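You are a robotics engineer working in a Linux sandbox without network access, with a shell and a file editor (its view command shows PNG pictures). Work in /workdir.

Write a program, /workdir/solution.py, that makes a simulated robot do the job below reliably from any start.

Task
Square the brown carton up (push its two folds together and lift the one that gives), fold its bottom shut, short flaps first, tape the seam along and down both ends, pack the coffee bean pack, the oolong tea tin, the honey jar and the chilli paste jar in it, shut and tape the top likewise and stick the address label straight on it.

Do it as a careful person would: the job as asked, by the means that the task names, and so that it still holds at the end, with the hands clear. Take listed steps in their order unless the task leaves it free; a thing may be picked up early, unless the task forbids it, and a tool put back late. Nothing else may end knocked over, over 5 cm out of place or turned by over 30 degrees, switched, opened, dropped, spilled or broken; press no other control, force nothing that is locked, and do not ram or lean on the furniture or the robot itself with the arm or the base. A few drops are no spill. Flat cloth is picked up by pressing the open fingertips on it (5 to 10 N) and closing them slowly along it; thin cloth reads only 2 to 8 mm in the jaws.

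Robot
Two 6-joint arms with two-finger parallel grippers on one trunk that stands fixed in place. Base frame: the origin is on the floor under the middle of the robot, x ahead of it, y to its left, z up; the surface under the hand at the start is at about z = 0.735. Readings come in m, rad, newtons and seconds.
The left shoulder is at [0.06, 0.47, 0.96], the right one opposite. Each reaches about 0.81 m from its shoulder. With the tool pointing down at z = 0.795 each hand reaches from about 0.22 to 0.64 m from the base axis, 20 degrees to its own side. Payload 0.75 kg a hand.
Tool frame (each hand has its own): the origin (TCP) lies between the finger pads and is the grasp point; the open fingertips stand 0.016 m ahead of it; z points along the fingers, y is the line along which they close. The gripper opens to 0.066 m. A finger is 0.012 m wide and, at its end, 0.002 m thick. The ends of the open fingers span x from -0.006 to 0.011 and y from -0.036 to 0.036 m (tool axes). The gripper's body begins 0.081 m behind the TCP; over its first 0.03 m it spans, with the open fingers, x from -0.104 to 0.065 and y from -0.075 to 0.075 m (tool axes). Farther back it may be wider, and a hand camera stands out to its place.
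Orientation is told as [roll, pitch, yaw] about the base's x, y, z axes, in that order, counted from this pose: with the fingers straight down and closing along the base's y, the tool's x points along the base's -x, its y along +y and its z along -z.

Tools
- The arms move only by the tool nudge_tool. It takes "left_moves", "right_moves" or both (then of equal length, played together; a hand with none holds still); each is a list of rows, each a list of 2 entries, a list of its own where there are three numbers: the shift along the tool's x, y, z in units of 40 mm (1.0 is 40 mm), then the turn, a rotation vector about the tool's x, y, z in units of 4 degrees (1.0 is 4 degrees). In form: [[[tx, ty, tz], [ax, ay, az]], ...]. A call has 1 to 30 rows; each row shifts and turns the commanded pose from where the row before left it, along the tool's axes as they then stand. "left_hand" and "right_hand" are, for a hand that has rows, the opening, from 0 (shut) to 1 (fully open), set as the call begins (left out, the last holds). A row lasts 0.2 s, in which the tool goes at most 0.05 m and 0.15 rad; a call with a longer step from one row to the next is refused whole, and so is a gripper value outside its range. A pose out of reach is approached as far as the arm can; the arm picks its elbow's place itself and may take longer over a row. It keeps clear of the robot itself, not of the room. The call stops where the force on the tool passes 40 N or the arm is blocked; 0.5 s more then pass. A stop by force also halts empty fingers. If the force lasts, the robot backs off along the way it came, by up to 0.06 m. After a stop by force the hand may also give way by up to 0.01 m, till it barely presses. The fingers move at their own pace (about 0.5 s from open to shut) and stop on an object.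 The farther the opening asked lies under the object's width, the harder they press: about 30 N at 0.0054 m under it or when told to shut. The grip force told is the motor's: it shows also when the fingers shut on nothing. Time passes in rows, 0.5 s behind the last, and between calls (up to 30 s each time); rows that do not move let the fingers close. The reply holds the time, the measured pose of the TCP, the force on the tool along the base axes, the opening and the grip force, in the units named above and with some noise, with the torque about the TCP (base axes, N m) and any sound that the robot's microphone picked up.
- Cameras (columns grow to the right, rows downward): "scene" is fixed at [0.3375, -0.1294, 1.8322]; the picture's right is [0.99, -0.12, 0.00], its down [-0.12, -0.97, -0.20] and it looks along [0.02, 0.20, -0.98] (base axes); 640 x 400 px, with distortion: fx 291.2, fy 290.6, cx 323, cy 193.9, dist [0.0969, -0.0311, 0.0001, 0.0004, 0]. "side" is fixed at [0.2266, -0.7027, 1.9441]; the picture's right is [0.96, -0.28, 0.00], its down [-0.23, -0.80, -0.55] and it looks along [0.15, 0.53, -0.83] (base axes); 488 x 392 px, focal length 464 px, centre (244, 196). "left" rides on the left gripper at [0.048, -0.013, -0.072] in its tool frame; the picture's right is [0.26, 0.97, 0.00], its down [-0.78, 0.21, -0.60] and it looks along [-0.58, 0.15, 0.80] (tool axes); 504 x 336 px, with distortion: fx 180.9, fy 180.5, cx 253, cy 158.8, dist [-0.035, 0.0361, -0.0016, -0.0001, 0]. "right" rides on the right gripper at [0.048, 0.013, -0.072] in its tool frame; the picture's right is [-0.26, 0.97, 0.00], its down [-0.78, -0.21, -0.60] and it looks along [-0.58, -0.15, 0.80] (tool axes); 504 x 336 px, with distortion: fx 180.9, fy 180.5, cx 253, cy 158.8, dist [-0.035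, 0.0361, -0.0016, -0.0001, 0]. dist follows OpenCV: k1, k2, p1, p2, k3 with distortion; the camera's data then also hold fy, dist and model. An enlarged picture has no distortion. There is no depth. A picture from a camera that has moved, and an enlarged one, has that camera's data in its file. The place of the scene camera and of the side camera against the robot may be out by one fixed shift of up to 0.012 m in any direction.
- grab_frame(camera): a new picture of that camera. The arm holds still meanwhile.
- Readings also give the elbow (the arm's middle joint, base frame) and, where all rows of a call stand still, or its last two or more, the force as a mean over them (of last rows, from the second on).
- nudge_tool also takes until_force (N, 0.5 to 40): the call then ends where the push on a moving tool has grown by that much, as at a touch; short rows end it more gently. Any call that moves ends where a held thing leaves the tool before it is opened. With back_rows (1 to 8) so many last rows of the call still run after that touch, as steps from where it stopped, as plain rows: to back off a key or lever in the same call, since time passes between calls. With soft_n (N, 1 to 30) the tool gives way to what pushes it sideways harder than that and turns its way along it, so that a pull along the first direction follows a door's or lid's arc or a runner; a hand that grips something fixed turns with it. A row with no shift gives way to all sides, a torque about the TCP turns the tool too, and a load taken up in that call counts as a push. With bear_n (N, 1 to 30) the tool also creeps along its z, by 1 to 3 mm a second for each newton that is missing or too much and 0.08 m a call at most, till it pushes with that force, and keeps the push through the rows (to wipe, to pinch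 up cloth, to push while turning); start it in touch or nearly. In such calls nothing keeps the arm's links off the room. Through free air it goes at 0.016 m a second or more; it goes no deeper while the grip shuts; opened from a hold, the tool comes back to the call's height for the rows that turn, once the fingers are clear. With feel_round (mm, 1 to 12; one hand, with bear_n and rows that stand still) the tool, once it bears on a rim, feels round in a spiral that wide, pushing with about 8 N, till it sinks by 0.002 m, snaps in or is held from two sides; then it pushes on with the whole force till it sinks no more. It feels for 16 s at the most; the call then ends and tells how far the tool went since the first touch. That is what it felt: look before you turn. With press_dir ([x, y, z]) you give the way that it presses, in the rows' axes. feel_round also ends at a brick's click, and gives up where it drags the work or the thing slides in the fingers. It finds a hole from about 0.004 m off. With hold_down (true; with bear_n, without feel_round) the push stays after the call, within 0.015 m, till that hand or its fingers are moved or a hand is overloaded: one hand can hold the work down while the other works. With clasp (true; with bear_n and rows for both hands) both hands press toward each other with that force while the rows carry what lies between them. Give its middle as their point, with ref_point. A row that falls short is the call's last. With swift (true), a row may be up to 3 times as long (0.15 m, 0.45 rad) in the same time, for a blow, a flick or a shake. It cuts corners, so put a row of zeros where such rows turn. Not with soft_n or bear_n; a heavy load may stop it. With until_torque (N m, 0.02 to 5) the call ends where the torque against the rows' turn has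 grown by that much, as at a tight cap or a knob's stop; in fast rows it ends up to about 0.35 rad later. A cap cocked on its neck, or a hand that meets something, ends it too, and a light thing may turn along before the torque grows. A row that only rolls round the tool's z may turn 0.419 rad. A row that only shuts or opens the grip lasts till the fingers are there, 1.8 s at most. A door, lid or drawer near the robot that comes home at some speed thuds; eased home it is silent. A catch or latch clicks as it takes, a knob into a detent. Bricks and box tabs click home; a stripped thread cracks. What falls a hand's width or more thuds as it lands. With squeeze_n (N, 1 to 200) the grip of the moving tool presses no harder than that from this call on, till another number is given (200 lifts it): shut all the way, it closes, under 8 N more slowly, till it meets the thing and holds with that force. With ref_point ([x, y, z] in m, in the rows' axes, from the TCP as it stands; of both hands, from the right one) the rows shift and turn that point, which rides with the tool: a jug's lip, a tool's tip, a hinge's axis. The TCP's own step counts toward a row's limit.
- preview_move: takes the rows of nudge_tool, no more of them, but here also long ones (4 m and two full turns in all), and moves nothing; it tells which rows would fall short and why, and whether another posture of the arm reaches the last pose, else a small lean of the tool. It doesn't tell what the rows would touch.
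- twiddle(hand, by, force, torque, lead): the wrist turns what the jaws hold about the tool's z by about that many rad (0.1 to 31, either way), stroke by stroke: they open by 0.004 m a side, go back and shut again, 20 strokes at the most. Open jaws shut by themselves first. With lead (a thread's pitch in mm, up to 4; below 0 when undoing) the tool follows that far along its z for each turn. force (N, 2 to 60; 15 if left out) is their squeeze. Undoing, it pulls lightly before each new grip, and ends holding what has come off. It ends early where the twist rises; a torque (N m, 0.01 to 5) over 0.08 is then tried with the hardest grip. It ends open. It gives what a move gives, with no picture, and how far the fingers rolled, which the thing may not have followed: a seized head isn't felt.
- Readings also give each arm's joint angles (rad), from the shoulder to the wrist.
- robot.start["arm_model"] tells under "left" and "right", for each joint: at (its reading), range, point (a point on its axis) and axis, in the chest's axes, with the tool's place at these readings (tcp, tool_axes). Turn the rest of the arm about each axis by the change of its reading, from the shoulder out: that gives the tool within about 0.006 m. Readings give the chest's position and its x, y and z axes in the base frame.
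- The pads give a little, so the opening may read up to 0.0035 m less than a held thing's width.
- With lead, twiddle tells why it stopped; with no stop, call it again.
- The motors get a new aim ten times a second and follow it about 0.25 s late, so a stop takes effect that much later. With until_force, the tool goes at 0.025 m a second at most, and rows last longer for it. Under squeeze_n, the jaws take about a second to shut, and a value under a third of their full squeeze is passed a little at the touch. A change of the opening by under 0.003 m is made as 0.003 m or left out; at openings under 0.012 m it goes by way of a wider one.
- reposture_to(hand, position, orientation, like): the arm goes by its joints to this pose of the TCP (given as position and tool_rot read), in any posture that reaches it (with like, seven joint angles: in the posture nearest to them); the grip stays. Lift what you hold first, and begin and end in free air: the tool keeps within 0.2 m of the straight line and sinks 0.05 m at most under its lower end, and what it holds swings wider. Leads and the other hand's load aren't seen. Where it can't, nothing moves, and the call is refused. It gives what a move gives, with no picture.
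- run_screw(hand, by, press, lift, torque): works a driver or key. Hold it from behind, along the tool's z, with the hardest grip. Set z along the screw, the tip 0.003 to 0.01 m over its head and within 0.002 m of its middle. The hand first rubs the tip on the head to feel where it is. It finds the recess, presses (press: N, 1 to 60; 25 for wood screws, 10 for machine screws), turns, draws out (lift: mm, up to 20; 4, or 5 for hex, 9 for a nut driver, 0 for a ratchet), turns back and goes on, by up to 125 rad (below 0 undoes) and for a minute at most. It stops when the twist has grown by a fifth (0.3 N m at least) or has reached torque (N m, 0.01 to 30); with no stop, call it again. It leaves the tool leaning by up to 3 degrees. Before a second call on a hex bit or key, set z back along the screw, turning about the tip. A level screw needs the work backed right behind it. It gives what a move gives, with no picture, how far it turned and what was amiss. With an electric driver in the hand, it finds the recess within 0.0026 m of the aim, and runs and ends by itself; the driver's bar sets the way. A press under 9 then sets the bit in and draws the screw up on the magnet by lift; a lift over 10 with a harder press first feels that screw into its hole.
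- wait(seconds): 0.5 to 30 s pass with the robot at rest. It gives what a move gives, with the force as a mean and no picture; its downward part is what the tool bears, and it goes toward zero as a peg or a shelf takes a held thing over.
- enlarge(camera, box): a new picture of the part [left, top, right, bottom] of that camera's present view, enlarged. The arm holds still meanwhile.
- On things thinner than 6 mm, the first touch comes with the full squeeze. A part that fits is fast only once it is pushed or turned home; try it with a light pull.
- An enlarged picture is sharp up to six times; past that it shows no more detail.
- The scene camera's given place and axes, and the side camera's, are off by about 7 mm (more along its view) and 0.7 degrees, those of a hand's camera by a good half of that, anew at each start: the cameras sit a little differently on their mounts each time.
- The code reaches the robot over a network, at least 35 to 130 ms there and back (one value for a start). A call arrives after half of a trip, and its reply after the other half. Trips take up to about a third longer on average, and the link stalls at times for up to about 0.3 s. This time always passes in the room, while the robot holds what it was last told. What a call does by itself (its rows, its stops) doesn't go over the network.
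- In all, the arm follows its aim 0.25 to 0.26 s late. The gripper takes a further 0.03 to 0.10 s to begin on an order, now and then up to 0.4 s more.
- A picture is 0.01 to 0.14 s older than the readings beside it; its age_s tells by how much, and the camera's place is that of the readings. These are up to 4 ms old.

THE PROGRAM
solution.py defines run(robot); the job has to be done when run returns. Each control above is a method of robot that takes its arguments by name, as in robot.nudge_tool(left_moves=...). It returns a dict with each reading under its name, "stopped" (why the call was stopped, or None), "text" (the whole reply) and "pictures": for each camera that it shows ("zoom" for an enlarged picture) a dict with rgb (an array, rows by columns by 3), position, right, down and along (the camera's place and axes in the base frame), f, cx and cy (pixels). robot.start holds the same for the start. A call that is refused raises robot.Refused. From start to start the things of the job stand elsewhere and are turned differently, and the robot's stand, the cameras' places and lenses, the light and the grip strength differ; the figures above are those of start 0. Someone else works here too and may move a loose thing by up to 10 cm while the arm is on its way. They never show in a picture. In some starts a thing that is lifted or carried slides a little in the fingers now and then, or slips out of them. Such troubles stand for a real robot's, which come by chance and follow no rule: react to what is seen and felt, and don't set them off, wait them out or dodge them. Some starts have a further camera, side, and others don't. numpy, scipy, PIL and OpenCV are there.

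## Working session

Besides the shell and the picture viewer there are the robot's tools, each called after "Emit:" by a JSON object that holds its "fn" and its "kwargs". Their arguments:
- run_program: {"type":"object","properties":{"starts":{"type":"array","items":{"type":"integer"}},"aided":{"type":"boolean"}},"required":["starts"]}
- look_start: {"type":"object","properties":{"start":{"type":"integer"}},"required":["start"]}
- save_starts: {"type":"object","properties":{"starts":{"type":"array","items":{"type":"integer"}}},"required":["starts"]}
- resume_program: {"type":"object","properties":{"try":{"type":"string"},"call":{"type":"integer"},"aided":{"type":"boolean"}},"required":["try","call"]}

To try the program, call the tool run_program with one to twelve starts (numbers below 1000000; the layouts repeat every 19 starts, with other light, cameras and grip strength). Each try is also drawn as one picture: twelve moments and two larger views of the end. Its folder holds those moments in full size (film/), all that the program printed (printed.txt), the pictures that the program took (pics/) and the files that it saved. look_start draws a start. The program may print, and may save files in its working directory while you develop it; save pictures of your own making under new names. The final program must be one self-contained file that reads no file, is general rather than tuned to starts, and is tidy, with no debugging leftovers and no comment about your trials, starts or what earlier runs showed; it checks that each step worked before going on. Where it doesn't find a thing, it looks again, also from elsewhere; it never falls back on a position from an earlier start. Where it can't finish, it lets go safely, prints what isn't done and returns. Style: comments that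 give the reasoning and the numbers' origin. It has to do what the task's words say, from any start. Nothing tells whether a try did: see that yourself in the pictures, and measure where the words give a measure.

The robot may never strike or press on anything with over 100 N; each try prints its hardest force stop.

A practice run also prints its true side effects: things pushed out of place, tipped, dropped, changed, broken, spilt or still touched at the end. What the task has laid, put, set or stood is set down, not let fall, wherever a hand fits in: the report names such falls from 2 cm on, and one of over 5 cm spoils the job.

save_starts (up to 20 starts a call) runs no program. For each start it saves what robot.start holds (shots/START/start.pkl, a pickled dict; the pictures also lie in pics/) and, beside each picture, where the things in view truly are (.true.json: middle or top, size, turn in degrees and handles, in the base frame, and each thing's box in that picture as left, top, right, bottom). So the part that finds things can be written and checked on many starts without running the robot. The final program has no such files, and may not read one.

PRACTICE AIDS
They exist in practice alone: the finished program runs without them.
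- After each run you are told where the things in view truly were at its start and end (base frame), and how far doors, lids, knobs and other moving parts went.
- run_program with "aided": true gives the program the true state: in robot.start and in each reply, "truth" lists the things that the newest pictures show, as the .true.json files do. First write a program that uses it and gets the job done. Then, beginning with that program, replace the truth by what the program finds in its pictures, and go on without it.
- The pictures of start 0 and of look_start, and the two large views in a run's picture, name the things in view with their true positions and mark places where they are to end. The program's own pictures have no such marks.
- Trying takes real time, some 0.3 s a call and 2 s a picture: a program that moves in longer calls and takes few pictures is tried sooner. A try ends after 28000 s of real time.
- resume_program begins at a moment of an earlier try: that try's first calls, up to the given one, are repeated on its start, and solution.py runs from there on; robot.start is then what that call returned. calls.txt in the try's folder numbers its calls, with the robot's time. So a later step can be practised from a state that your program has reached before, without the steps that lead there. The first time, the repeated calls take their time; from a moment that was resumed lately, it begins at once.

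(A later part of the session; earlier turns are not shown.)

View /workdir/v/m.png

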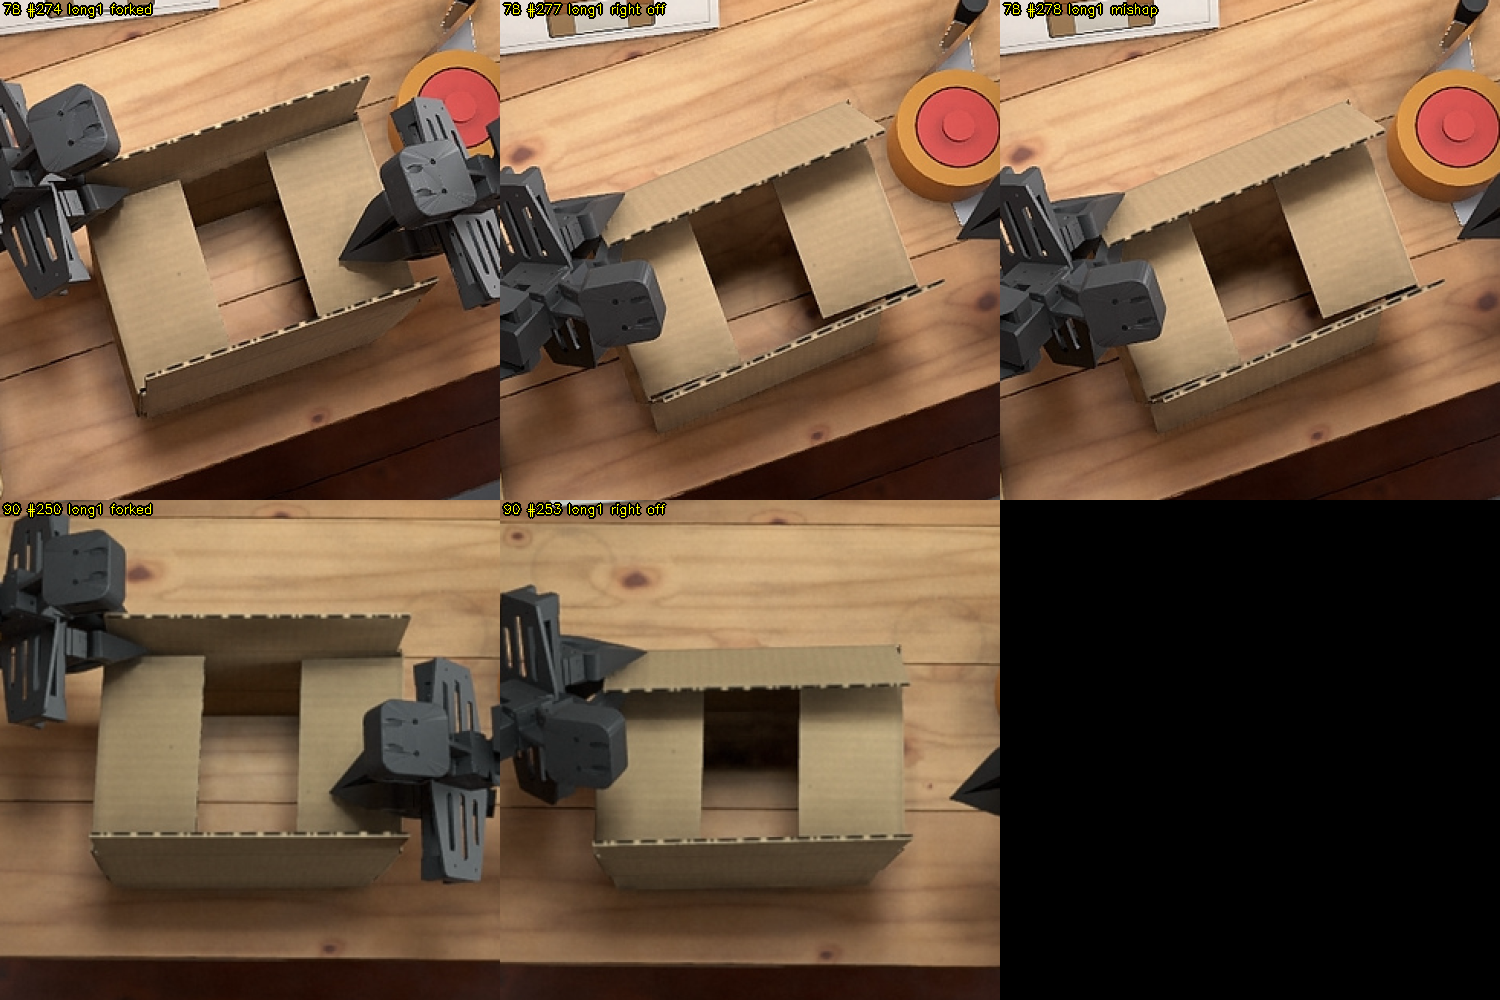

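```bash
cd /workdir && ls && wc -l src/*.py && cat src/b_rig.py
```

```text
L
S
build.py
dry
e1.py
e2.py
log.txt
mont.py
pics
runs
shots
solution.py
src
start0
v
x
   213 src/a_math.py
   512 src/b_rig.py
   211 src/c1_view.py
   135 src/c2_cameras.py
   174 src/c3_eyes.py
   179 src/c4_carton.py
   219 src/c5_eyes.py
  1217 src/d_steps.py
    18 src/e_run.py
  2878 total


# -------------------------------------------------------------------- motion

# The soft joints come to rest short of their command: by their friction, against the way they last moved, and by
# their sag. Both are added to the command beforehand. The figures are command minus reading in free moves; at the
# shoulder they grow with the lever (m) on which the arm's weight hangs.
FRICTION = vec(0.15, 0.5, 0.4, 0.1, 0.2, 0.1) * DEG
SAG = vec(0, 0, 0.2, 0, 0, 0) * DEG
FRICTION_PER_LEVER = vec(0, 1.4, 0, 0, 0, 0) * DEG
SAG_PER_LEVER = vec(0, 2.2, 0, 0, 0, 0) * DEG
STIFFNESS = vec(170, 140, 240, 52, 140, 13)     # N m/rad: the motors' torque over command minus reading
MAX_OPENING = 0.066
POINT = vec(0, 0, TIP)

# For planning, a hand is a set of balls [x, y, z, radius] in tool axes, after the task's figures and the hand cameras'
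# pictures: one finger (counted from its pad), then the rail, the two camera housings, the motor and the wrist.
FINGER_BALLS = np.array([[0, 0.002, 0.012, 0.005], [0, 0.004, 0, 0.008], [0, 0.009, -0.02, 0.014],
                         [0, 0.014, -0.045, 0.02], [0, 0.016, -0.065, 0.022]])
HAND_BALLS = np.array([[0, y, -0.088, 0.026] for y in (-0.054, -0.018, 0.018, 0.054)] + [
    [0.05, 0, -0.08, 0.022], [-0.045, 0, -0.115, 0.025], [-0.082, 0, -0.125, 0.032],
    [0, 0, -0.125, 0.04], [0, 0, -0.165, 0.036], [0, 0, -0.2, 0.04]])
NO_BALLS = np.zeros((0, 4))


def hand_balls(opening):
    finger = FINGER_BALLS + vec(0, opening / 2, 0, 0)
    return np.r_[finger, finger * vec(1, -1, 1, 1), HAND_BALLS]


def balls_at(pose, balls):
    return np.c_[pose[0] + balls[:, :3] @ pose[1].T, balls[:, 3]]


def ball_gap(a, b):
    return float((np.linalg.norm(a[:, None, :3] - b[None, :, :3], axis=2) - a[:, None, 3] - b[None, :, 3]).min())


class Room:
    """The things to keep clear of, by name. Each is a list of boxes: (pose, half sizes, radius of the upright edges)."""

    def __init__(self):
        self.things = {}
        self.put("table", BASE, (vec(0.6, 0, TABLE - 0.2), vec(0.8, 1.5, 0.2)))
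        self.put("platform", BASE, (vec(-0.08, 0, 0.8), vec(0.258, 0.7, 0.088)))      # the plate that bears the arms
        self.put("mast", BASE, (vec(-0.2, 0, 1.2), vec(0.1, 0.2, 0.5)))

    def put(self, name, pose, *boxes):
        """Each box is (centre, half sizes) or (centre, half sizes, radius) in the frame of the pose."""
        self.things[name] = [((place(pose, centre), pose[1]), half, sum(radius)) for centre, half, *radius in boxes]

    def remove(self, *names):
        for name in names:
            self.things.pop(name, None)

    def gaps(self, balls, skip=()):
        """For balls of any array shape: the distance of each from the nearest thing."""
        out = np.inf
        for name, boxes in self.things.items():
            for (centre, axes), half, radius in boxes if name not in skip else ():
                d = np.abs((balls[..., :3] - centre) @ axes) - half + vec(radius, radius, 0)
                beside = np.linalg.norm(np.maximum(d[..., :2], 0), axis=-1) + np.minimum(d[..., :2].max(-1), 0) - radius
                inside = np.minimum(np.maximum(beside, d[..., 2]), 0)
                out = np.minimum(out, np.hypot(np.maximum(beside, 0), np.maximum(d[..., 2], 0)) + inside)
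        return out - balls[..., 3]

    def corners(self, *names):
        return [placed(pose, block(0, half)) for name in names for pose, half, _ in self.things.get(name, ())]


class Arm:
    """What is known of one arm. True joint angles are the readings plus `offset`."""

    def __init__(self, hand, reading):
        self.hand = hand
        self.offset = np.zeros(6)
        self.base = np.zeros(3)         # by how much the shoulder stands off its given place
        self.trim = np.zeros((6, 2))    # for each joint: the bias and the friction that it shows beyond the figures
        self.doubt = np.tile(np.diag([0.4 * DEG, 0.15 * DEG]) ** 2, (6, 1, 1))     # and their covariance
        self.load = NO_BALLS            # what the hand carries
        self.way_in = [reading]         # its goals since it last went through free air
        self.restart(reading)

    def restart(self, reading):
        """At the start and after a stop the robot's commanded pose is the measured one."""
        self.goal = reading             # the joint readings that are aimed at
        self.command = forward(self.hand, reading)      # copy of the robot's commanded pose, from which its rows count
        self.way = np.zeros(6)          # -1..1 for each joint: the side of its friction that it leans on
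        self.doubt[:, 0, 0] += (0.3 * DEG) ** 2

    def aim(self, q):
        """Makes q the goal and returns the pose to command for it."""
        self.way = np.clip(self.way + np.clip((q - self.goal) / (0.06 * DEG), -1, 1), -1, 1)
        self.doubt[:, 0, 0] += (0.07 * DEG) ** 2 * np.abs(q - self.goal).max() / DEG / 3
        self.goal = q
        elbow, wrist, (tcp, _) = links(self.hand, q)
        lever = (0.5 * elbow + 0.5 * wrist + 0.25 * tcp - 1.25 * SHOULDER[self.hand]) @ rot_z(SIGN[self.hand] * q[0])[:, 0]
        friction = FRICTION + FRICTION_PER_LEVER * lever + self.trim[:, 1]
        return forward(self.hand, q + friction * self.way - SAG - SAG_PER_LEVER * lever + self.trim[:, 0])

    def learn(self, reading, before):
        """A Kalman step on the trim, from the joints that were sliding in a free move or fell short of their goal."""
        for j, miss in enumerate(np.clip(self.goal - reading, -1.5 * DEG, 1.5 * DEG)):
            way = self.way[j]
            if abs(way) == 1 and (miss * way > 0 or (reading[j] - before[j]) * way > 0.2 * DEG):
                seen = self.doubt[j] @ vec(1, way)
                gain = seen / (seen @ vec(1, way) + (0.12 * DEG) ** 2)
                self.trim[j] += gain * miss
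                self.doubt[j] += np.diag([(0.08 * DEG) ** 2, 0]) - np.outer(gain, seen)

    def tool(self, q):
        """The true pose of the tool at the joint readings q."""
        return shifted(forward(self.hand, q + self.offset), self.base)

    def postures(self, pose):
        return [q - self.offset for q in postures(self.hand, shifted(pose, -self.base))]

    def solve(self, pose, near):
        """Joint readings for a true pose, in the posture nearest to `near`; None if there is none."""
        return min(self.postures(pose), key=lambda q: np.abs(q - near).sum(), default=None)

    def track(self, poses, start):
        """Joint readings along closely spaced poses; None where the arm cannot follow them without a jump."""
        out = []
        for pose in poses:
            q = self.solve(pose, start)
            if q is None or slack(q) < 0.04 or np.abs(q - start).max() > 0.7:
                return None
            out.append(q)
            start = q
        return out

    @staticmethod
    def sweep(start, end):
        """Closely spaced joint readings from start to end, each joint turning its own way.

        Rows tell only the tool's pose, which does not fix the forearm's roll while the wrist is straight. So that roll
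        waits there, the hand's roll standing in for it, and the straight wrist itself is stepped over in one row."""
        track = np.linspace(start, end, 400)
        share = np.cumsum(np.clip(np.abs(track[:, 4]) - 0.1, 0.001, 0.4))
        late = start[3] + (end[3] - start[3]) * (share - share[0]) / (share[-1] - share[0]) - track[:, 3]
        track += np.outer(late, vec(0, 0, 0, 1, 0, -1))
        kept = [start]
        for q in track[np.abs(track[:, 4]) > 0.045]:
            if np.abs(q - kept[-1]).max() > 0.085 or abs(q[4]) < 0.05 < abs(kept[-1][4]) or q[4] * kept[-1][4] < 0:
                kept.append(q)
        return np.array(kept[1:] + [end])

    def balls(self, q, opening):
        """Hand, load and forearm at the joint readings q."""
        elbow, wrist, tool = links(self.hand, q + self.offset)
        forearm = [[*(wrist + (elbow - wrist) * t), 0.04] for t in (0.2, 0.4, 0.6, 0.8, 1.0)]
        return np.r_[balls_at(tool, np.r_[hand_balls(opening), self.load]), forearm] + [*self.base, 0]


class Rig:
    """Moves both arms in true coordinates and keeps the newest readings."""

    def __init__(self, robot):
        self.robot = robot
        self.room = Room()
        self.reading = robot.start
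        self.arms = {hand: Arm(hand, self.joints(hand)) for hand in HANDS}
        self.before = {hand: self.joints(hand) for hand in HANDS}      # the joints before the last call
        self.trail = []                 # while something is held: the goals of the hands that hold it, since the grasp
        self.held = 0.0                 # and its width
        self.heard = ""                 # what the microphone has picked up

    def joints(self, hand):
        """The joint readings, made to agree with the TCP's position, which is read five times as finely."""
        q = np.delete(vec(*self.reading[hand + "_joint angles"]), 2)
        near = [p for p in postures(hand, (vec(*self.reading[hand + "_position"]), forward(hand, q)[1]))
                if np.abs(p - q).max() < 2 * DEG]
        return near[0] if near else q

    def pose(self, hand):
        """Where the tool truly is."""
        return self.arms[hand].tool(self.joints(hand))

    def goal(self, hand):
        """Where the tool was last sent."""
        return self.arms[hand].tool(self.arms[hand].goal)

    def width(self, hand):
        return self.reading[hand + "_width"]

    def force(self, hand):
        return vec(*self.reading[hand + "_ft_force"])

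    def send(self, commands, opening=None, **options):
        """Plays commanded poses as rows, 30 to a call. Returns False if the robot stopped or fell short."""
        commands = self.sample(commands, 0.048, 0.145, {hand: self.arms[hand].command for hand in commands})
        count = len(next(iter(commands.values())))
        for first in range(0, count, 30):
            call = dict(options)
            for hand, poses in commands.items():
                arm, rows = self.arms[hand], []
                for pose in poses[first:first + 30]:
                    shift, turn = compose(invert(arm.command), pose)
                    rows.append([(shift / 0.04).tolist(), (rotvec(turn) / (4 * DEG)).tolist()])
                    arm.command = pose
                call[hand + "_moves"] = rows
                if opening and hand in opening:
                    call[hand + "_hand"] = float(np.clip(opening[hand] / MAX_OPENING, 0, 1))
            self.before.update({hand: self.joints(hand) for hand in commands})
            self.reading = self.robot.nudge_tool(**call)
            log_move(self, commands)  # DEV
            self.heard += " ".join(line for line in self.reading["text"].splitlines() if line.startswith("heard"))
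            if self.reading["stopped"] or "out of reach" in self.reading["text"]:
                for hand in commands:
                    self.arms[hand].restart(self.joints(hand))
                if "left the tool" in str(self.reading["stopped"]):
                    raise Slip("a thing has slipped out of the fingers")
                return False
        return True

    def follow(self, tracks, opening=None, **options):
        """Plays tracks of joint readings."""
        if self.trail and set(self.trail[0]) <= set(tracks):
            self.trail += [dict(zip(self.trail[0], goals)) for goals in zip(*(tracks[hand] for hand in self.trail[0]))]
        for hand, track in tracks.items():
            self.arms[hand].way_in += list(track)
        return self.send({hand: [self.arms[hand].aim(q) for q in track] for hand, track in tracks.items()},
                         opening, **options)

    def sample(self, routes, step, turn, starts=None):
        """Cuts routes (lists of poses, equally long for both hands) into steps that the hands take together."""
        out = {hand: [starts[hand] if starts else self.goal(hand)] for hand in routes}
        for i in range(len(next(iter(routes.values())))):
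            legs = {hand: (out[hand][-1], route[i]) for hand, route in routes.items()}
            n = int(np.ceil(max(max(norm(b[0] - a[0]) / step, norm(rotvec(a[1].T @ b[1])) / turn, 0.5)
                                for a, b in legs.values())))
            for hand, (a, b) in legs.items():
                out[hand] += [between(a, b, (k + 1) / n) for k in range(n)]
        return {hand: poses[1:] for hand, poses in out.items()}

    def plan(self, hand, route, roll=None):
        """The track of joint readings along a route, or None. Of two wrist postures with slack, the nearer is taken.

        With `roll`, the track has to begin with the forearm's roll within a good quarter turn of that."""
        arm = self.arms[hand]
        poses = route[:1] + self.sample({hand: route[1:]}, 0.03, 0.15, {hand: route[0]})[hand]
        tracks = [arm.track(poses, q) for q in arm.postures(route[0]) if roll is None or abs(q[3] - roll) < 1.75]
        return max((t for t in tracks if t), default=None,
                   key=lambda t: min(0.3, *map(slack, t)) - 0.02 * np.abs(t[0] - arm.goal).sum())

    def move(self, routes, step=0.025, turn=0.11, opening=None, **options):
        """Takes one or both tools in straight lines through the given poses; step and turn are per 0.2 s row."""
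        routes = {hand: route if isinstance(route, list) else [route] for hand, route in routes.items()}
        tracks = {}
        for hand, poses in self.sample(routes, step, turn).items():
            tracks[hand] = self.arms[hand].track(poses, self.arms[hand].goal)
            if tracks[hand] is None:
                raise Trouble(f"the {hand} arm cannot reach along the way it needs")
        if not self.follow(tracks, opening, **options):
            raise Stop("a hand has met something")

    def swivel(self, shifts):
        """Makes small level shifts with the first joint alone: the tools slide sideways too, but keep their height."""
        tracks = {}
        for hand, shift in shifts.items():
            per_radian = SIGN[hand] * np.cross(Z, self.goal(hand)[0] - SHOULDER[hand]) @ unit(shift)
            tracks[hand] = [self.arms[hand].goal + np.eye(6)[0] * t * norm(shift) / per_radian for t in (0.25, 0.5, 0.75, 1)]
        return self.follow(tracks)

    def pressing(self, hand, pose, force):
        """The pose to aim at so that the fingertips, which are held at `pose`, push with that force."""
        q = self.arms[hand].solve(pose, self.arms[hand].goal)
        if q is None:
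            return pose
        tips = np.array([place(forward(hand, q + change), POINT) for change in np.eye(7, 6) * 1e-4])
        levers = (tips[:6] - tips[6]) / 1e-4
        return shifted(pose, levers @ force / STIFFNESS @ levers)

    def miss(self, hand, point=POINT):
        """From where that point of the tool was sent to where it is."""
        return place(self.pose(hand), point) - place(self.goal(hand), point)

    def settle(self, *hands, point=POINT, within=0.0015, rounds=4):
        """In free air: learns from what is left between goal and reading, and works it off at that point of the tool.

        A hand that still misses by 4 mm leans on something. What it has learnt is then dropped, and False returned."""
        trims = {hand: self.arms[hand].trim.copy() for hand in hands}
        for left in range(rounds, -1, -1):
            tracks = {}
            for hand in hands:
                arm, q = self.arms[hand], self.joints(hand)
                arm.learn(q, self.before[hand])
                self.before[hand] = q
                if left and (np.abs(self.miss(hand, point)) > within).any():
                    miss = arm.goal - q
                    arm.way = np.where(np.abs(miss) > 0.07 * DEG, np.sign(miss), 0.5 * arm.way)
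                    tracks[hand] = [arm.goal] * 2
            if not tracks or not self.follow(tracks):
                break
            hands = tuple(tracks)
        held = [hand for hand in trims if norm(self.miss(hand, point)) > 0.004]
        for hand in held:
            self.arms[hand].trim = trims[hand]
        return not held

    def grip(self, opening, rows=3, **options):
        """Sets the openings (m) while the arms stand still."""
        return self.send({hand: [self.arms[hand].command] * rows for hand in opening}, opening, **options)

    def take(self, hands, width, squeeze=200):
        """Shuts hands on a thing of that width. The pads give by 3.5 mm; shut on nothing, they read 0."""
        self.grip({hand: 0 for hand in hands}, 3 if squeeze == 200 else 6, squeeze_n=squeeze)
        self.trail, self.held = [{hand: self.arms[hand].goal for hand in hands}], width
        self.check_hold()

    def holds(self, hand):
        return max(self.held - 0.006, min(self.held, 0.001)) <= self.width(hand) < self.held + 0.005

    def check_hold(self):
        if not all(map(self.holds, self.trail[0])):
            raise Slip("the fingers do not hold what they should")

    def release(self, opening):
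        hands, self.trail = self.trail[0], []
        self.grip({hand: opening for hand in hands}, squeeze_n=200)

    def retrace(self):
        """Takes what is held back the way it came, to where it was picked up."""
        trail, hands = self.trail, self.trail[0]
        here = np.argmin([sum(np.abs(goals[hand] - self.arms[hand].goal).sum() for hand in hands) for goals in trail])
        self.follow({hand: [goals[hand] for goals in trail[here::-1]] for hand in hands})

    def back_out(self):
        """Takes empty hands out from among the things by the way they came in, till they have 25 mm of room."""
        tracks = {}
        for hand, arm in self.arms.items():
            off = np.abs(np.array(arm.way_in) - arm.goal).sum(1)
            way = arm.way_in[np.argmax(off < off.min() + 0.02)::-1]
            count = np.argmax(np.r_[self.gaps(hand, way, HANDS)[:-1] > 0.025, True])
            if count:
                tracks[hand] = way[:count + 1]
        if tracks:
            rows = max(map(len, tracks.values()))
            self.follow({hand: track + track[-1:] * (rows - len(track)) for hand, track in tracks.items()})
        for arm in self.arms.values():
            arm.way_in = [arm.goal]

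    def swing(self, hand, q, point=None):
        """Goes evenly by the joints to the joint readings q: unlike a straight move, this can pass the straight wrist.

        With a `point` of the tool, the first three joints bend the way so that this point goes in a flat arc."""
        arm = self.arms[hand]
        for bend in (0.12, 0.25, 0.4):
            track = list(arm.sweep(arm.goal, q))
            if point is not None:
                line = np.linspace(place(arm.tool(arm.goal), point), place(arm.tool(q), point), len(track) + 1)[1:]
                for p, target, t in zip(track, line, np.linspace(0, np.pi, len(track) + 1)[1:]):
                    target = target + Z * 0.025 * np.sin(t)
                    p[:3] = least_squares(lambda x: place(arm.tool(np.r_[x, p[3:]]), point) - target, p[:3]).x
            if self.joints(hand)[4] * q[4] < 0:
                # Rows tell only the tool's pose, not which way the wrist is to bend. A short move by the joints does.
                before = [p for p in track if p[4] * q[4] < 0 and abs(p[4]) > bend]
                across, *track = [p for p in track if p[4] * q[4] > 0 and abs(p[4]) > bend] + [q, q]
                if before and not self.follow({hand: before}) and self.reading["stopped"]:
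                    break
                self.reposture(hand, across)
            if self.joints(hand)[4] * q[4] > 0 and self.follow({hand: track}) and np.abs(self.joints(hand) - q).max() < 0.3:
                return
            if self.reading["stopped"]:
                break
            arm.goal = self.joints(hand)
        raise Stop(f"the {hand} arm does not get into the posture it needs")

    def reposture(self, hand, q):
        arm = self.arms[hand]
        pose = arm.aim(q)
        try:
            self.reading = self.robot.reposture_to(
                hand=hand, position=pose[0].tolist(), like=np.insert(q, 2, 0.0).tolist(),
                orientation=Rotation.from_matrix(pose[1] @ DOWN).as_euler("xyz").tolist())
        except self.robot.Refused:
            P("   !! REFUSED reposture", hand, q, self.joints(hand), sys.exc_info()[1])  # DEV
            return
        log_move(self, [hand], 'reposture' if np.abs(self.joints(hand) - q).max() > .15 else None)  # DEV
        arm.command = pose
        if self.reading["stopped"]:
            arm.restart(self.joints(hand))
            raise Stop(f"the {hand} arm has met something")

    # ------------------------------------------------------------ planning

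    def gaps(self, hand, track, skip=(), opening=None):
        """For each posture of a track: how far the arm is from the room's things and, unless skipped, the other arm."""
        opening = self.width(hand) if opening is None else opening
        balls = np.array([self.arms[hand].balls(q, opening) for q in track])
        gaps = self.room.gaps(balls, skip).min(axis=1)
        other = other_hand(hand)
        if other not in skip:
            there = self.arms[other].balls(self.arms[other].goal, self.width(other))
            gaps = np.minimum(gaps, [ball_gap(b, there) for b in balls])
        return gaps

    def arm_balls(self, hand, q=None):
        """Balls that cover a whole arm and its load in a picture."""
        arm = self.arms[hand]
        q = self.joints(hand) if q is None else q
        elbow, wrist, _ = links(hand, q + arm.offset)
        limbs = np.r_[np.linspace(wrist, elbow, 9), np.linspace(elbow, SHOULDER[hand], 9)]
        return np.r_[arm.balls(q, self.width(hand)), np.c_[limbs, [0.045] * 18]] + vec(0, 0, 0, 0.006)

    def withdraw(self, hand):
        """Draws a hand straight out from among the things, till it has 25 mm of room, by the way with the most room."""
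        arm, pose = self.arms[hand], self.goal(hand)
        if self.gaps(hand, [arm.goal])[0] > 0.025:
            return
        back, out = -pose[1][:, 2], Y * SIDE[hand]
        best = -np.inf, None
        for way, rows in product((Z, back, Z + back, Z + out, Z + back + out, Z - X), (2, 4, 6, 8)):
            track = arm.track([shifted(pose, unit(way) * 0.016 * (row + 1)) for row in range(rows)], arm.goal)
            if track:
                lack = np.minimum(self.gaps(hand, track) - 0.03, 0)
                best = max(best, (lack.sum() + 8 * lack[-1] - 0.0005 * rows, track), key=lambda pair: pair[0])
        if best[1]:
            self.follow({hand: best[1]})

    def merit(self, hand, route, skip=(), opening=None, roll=None):
        """(merit, track) of a route. 1 is 0.22 rad of slack and 12 mm of room or more; under 0 it does not work."""
        track = self.plan(hand, route, roll)
        if track is None:
            return -9.0, None
        return min(min(map(slack, track)) / 0.22, self.gaps(hand, track, skip, opening).min() / 0.012, 1.0), track

    def best(self, options, routes_of, skip=(), opening=None, enough=1.0):
        """(merit, choice) of the first option whose routes ({hand: poses}) are good enough, else of the best one.

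        The choice is the option with its routes and tracks; None if even the best comes over 5 mm into a thing."""
        best = -0.4, None
        for option in options:
            routes, tracks, worst = routes_of(option), {}, 1.0
            for hand, route in routes.items():
                if worst > best[0]:
                    merit, tracks[hand] = self.merit(hand, route, tuple(skip) + tuple(routes), opening)
                    worst = min(worst, merit)
            if worst > best[0]:
                best = worst, (option, routes, tracks)
            if worst >= enough:
                break
        return best

    def choose(self, options, routes_of, what, skip=(), opening=None):
        best = self.best(options, routes_of, skip, opening)
        log_choice(what, best)  # DEV
        if best[1] is None:
            raise Trouble(f"there is no room or reach to {what}")
        return best[1]

    def travel(self, hand, q, skip=()):
        """Takes a hand through free air to the joint readings q: straight if it can, else by the joints and round."""
        arm = self.arms[hand]
        start, end = self.goal(hand), arm.tool(q)
        ends = self.gaps(hand, [arm.goal, q], skip)

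        def margin(track):
            # 30 mm of room are wanted, less near an end that has less itself.
            at = np.array([arm.tool(p)[0] for p in track])
            wanted = np.minimum(0.03, np.minimum(ends[0] + 0.3 * np.linalg.norm(at - start[0], axis=1),
                                                 ends[1] + 0.3 * np.linalg.norm(at - end[0], axis=1)))
            return (self.gaps(hand, track, skip) - wanted).min()

        line = arm.track(self.sample({hand: [end]}, 0.035, 0.12)[hand], arm.goal)
        if line and np.abs(line[-1] - q).max() < 0.01 and min(map(slack, line)) > min(0.2, slack(q), slack(arm.goal)) - 0.02 \
                and margin(line) > -0.004:
            if self.follow({hand: line}):
                return
            if self.reading["stopped"]:
                raise Stop(f"the {hand} arm has met something")
        best = -0.02, None
        for stops in self.detours(hand, q):
            legs = zip([arm.goal] + stops, stops)
            value = margin([p for a, b in legs for p in arm.sweep(a, b)])
            if value > best[0]:
                best = value, stops
            if value > -0.004:
                break
        if best[1] is None:
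            raise Trouble(f"the {hand} arm finds no free way")
        for stop in best[1]:
            self.swing(hand, stop)

    def detours(self, hand, q):
        """Lists of stops that end at q, the short ones first: none, then over the start, over the end and over both."""
        arm = self.arms[hand]

        def over(p):
            pose = arm.tool(p)
            home = unit((SHOULDER[hand] - pose[0]) * vec(1, 1, 0))
            found = [arm.solve(shifted(pose, Z * up + home * back), p)
                     for up, back in ((0.08, 0), (0.08, 0.08), (0.16, 0.05), (0.16, 0.15), (0.25, 0.05), (0.25, 0.15), (0.04, 0.2))]
            return [f for f in found if f is not None and slack(f) > 0.04]

        first, last = over(arm.goal), over(q)
        ways = [[q]] + [[p, q] for p in first + last] + [[a, b, q] for a in first for b in last]
        return sorted(ways, key=lambda way: len(way) + np.abs(np.diff([arm.goal] + way, axis=0))[:, :3].sum())

    def enter(self, options, routes_of, what, skip=(), opening=None):
        """Chooses among routes and takes the hands to their first poses; returns the option and its routes."""
        option, routes, tracks = self.choose(options, routes_of, what, skip, opening)
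        for hand in routes:
            self.withdraw(hand)
            self.arms[hand].way_in = [self.arms[hand].goal]
        if opening is not None and any(abs(self.width(hand) - opening) > 0.004 for hand in routes):
            self.grip({hand: opening for hand in routes}, rows=1)
        for hand, track in tracks.items():
            self.travel(hand, track[0])
            self.arms[hand].way_in = [track[0]]
        return option, routes
```

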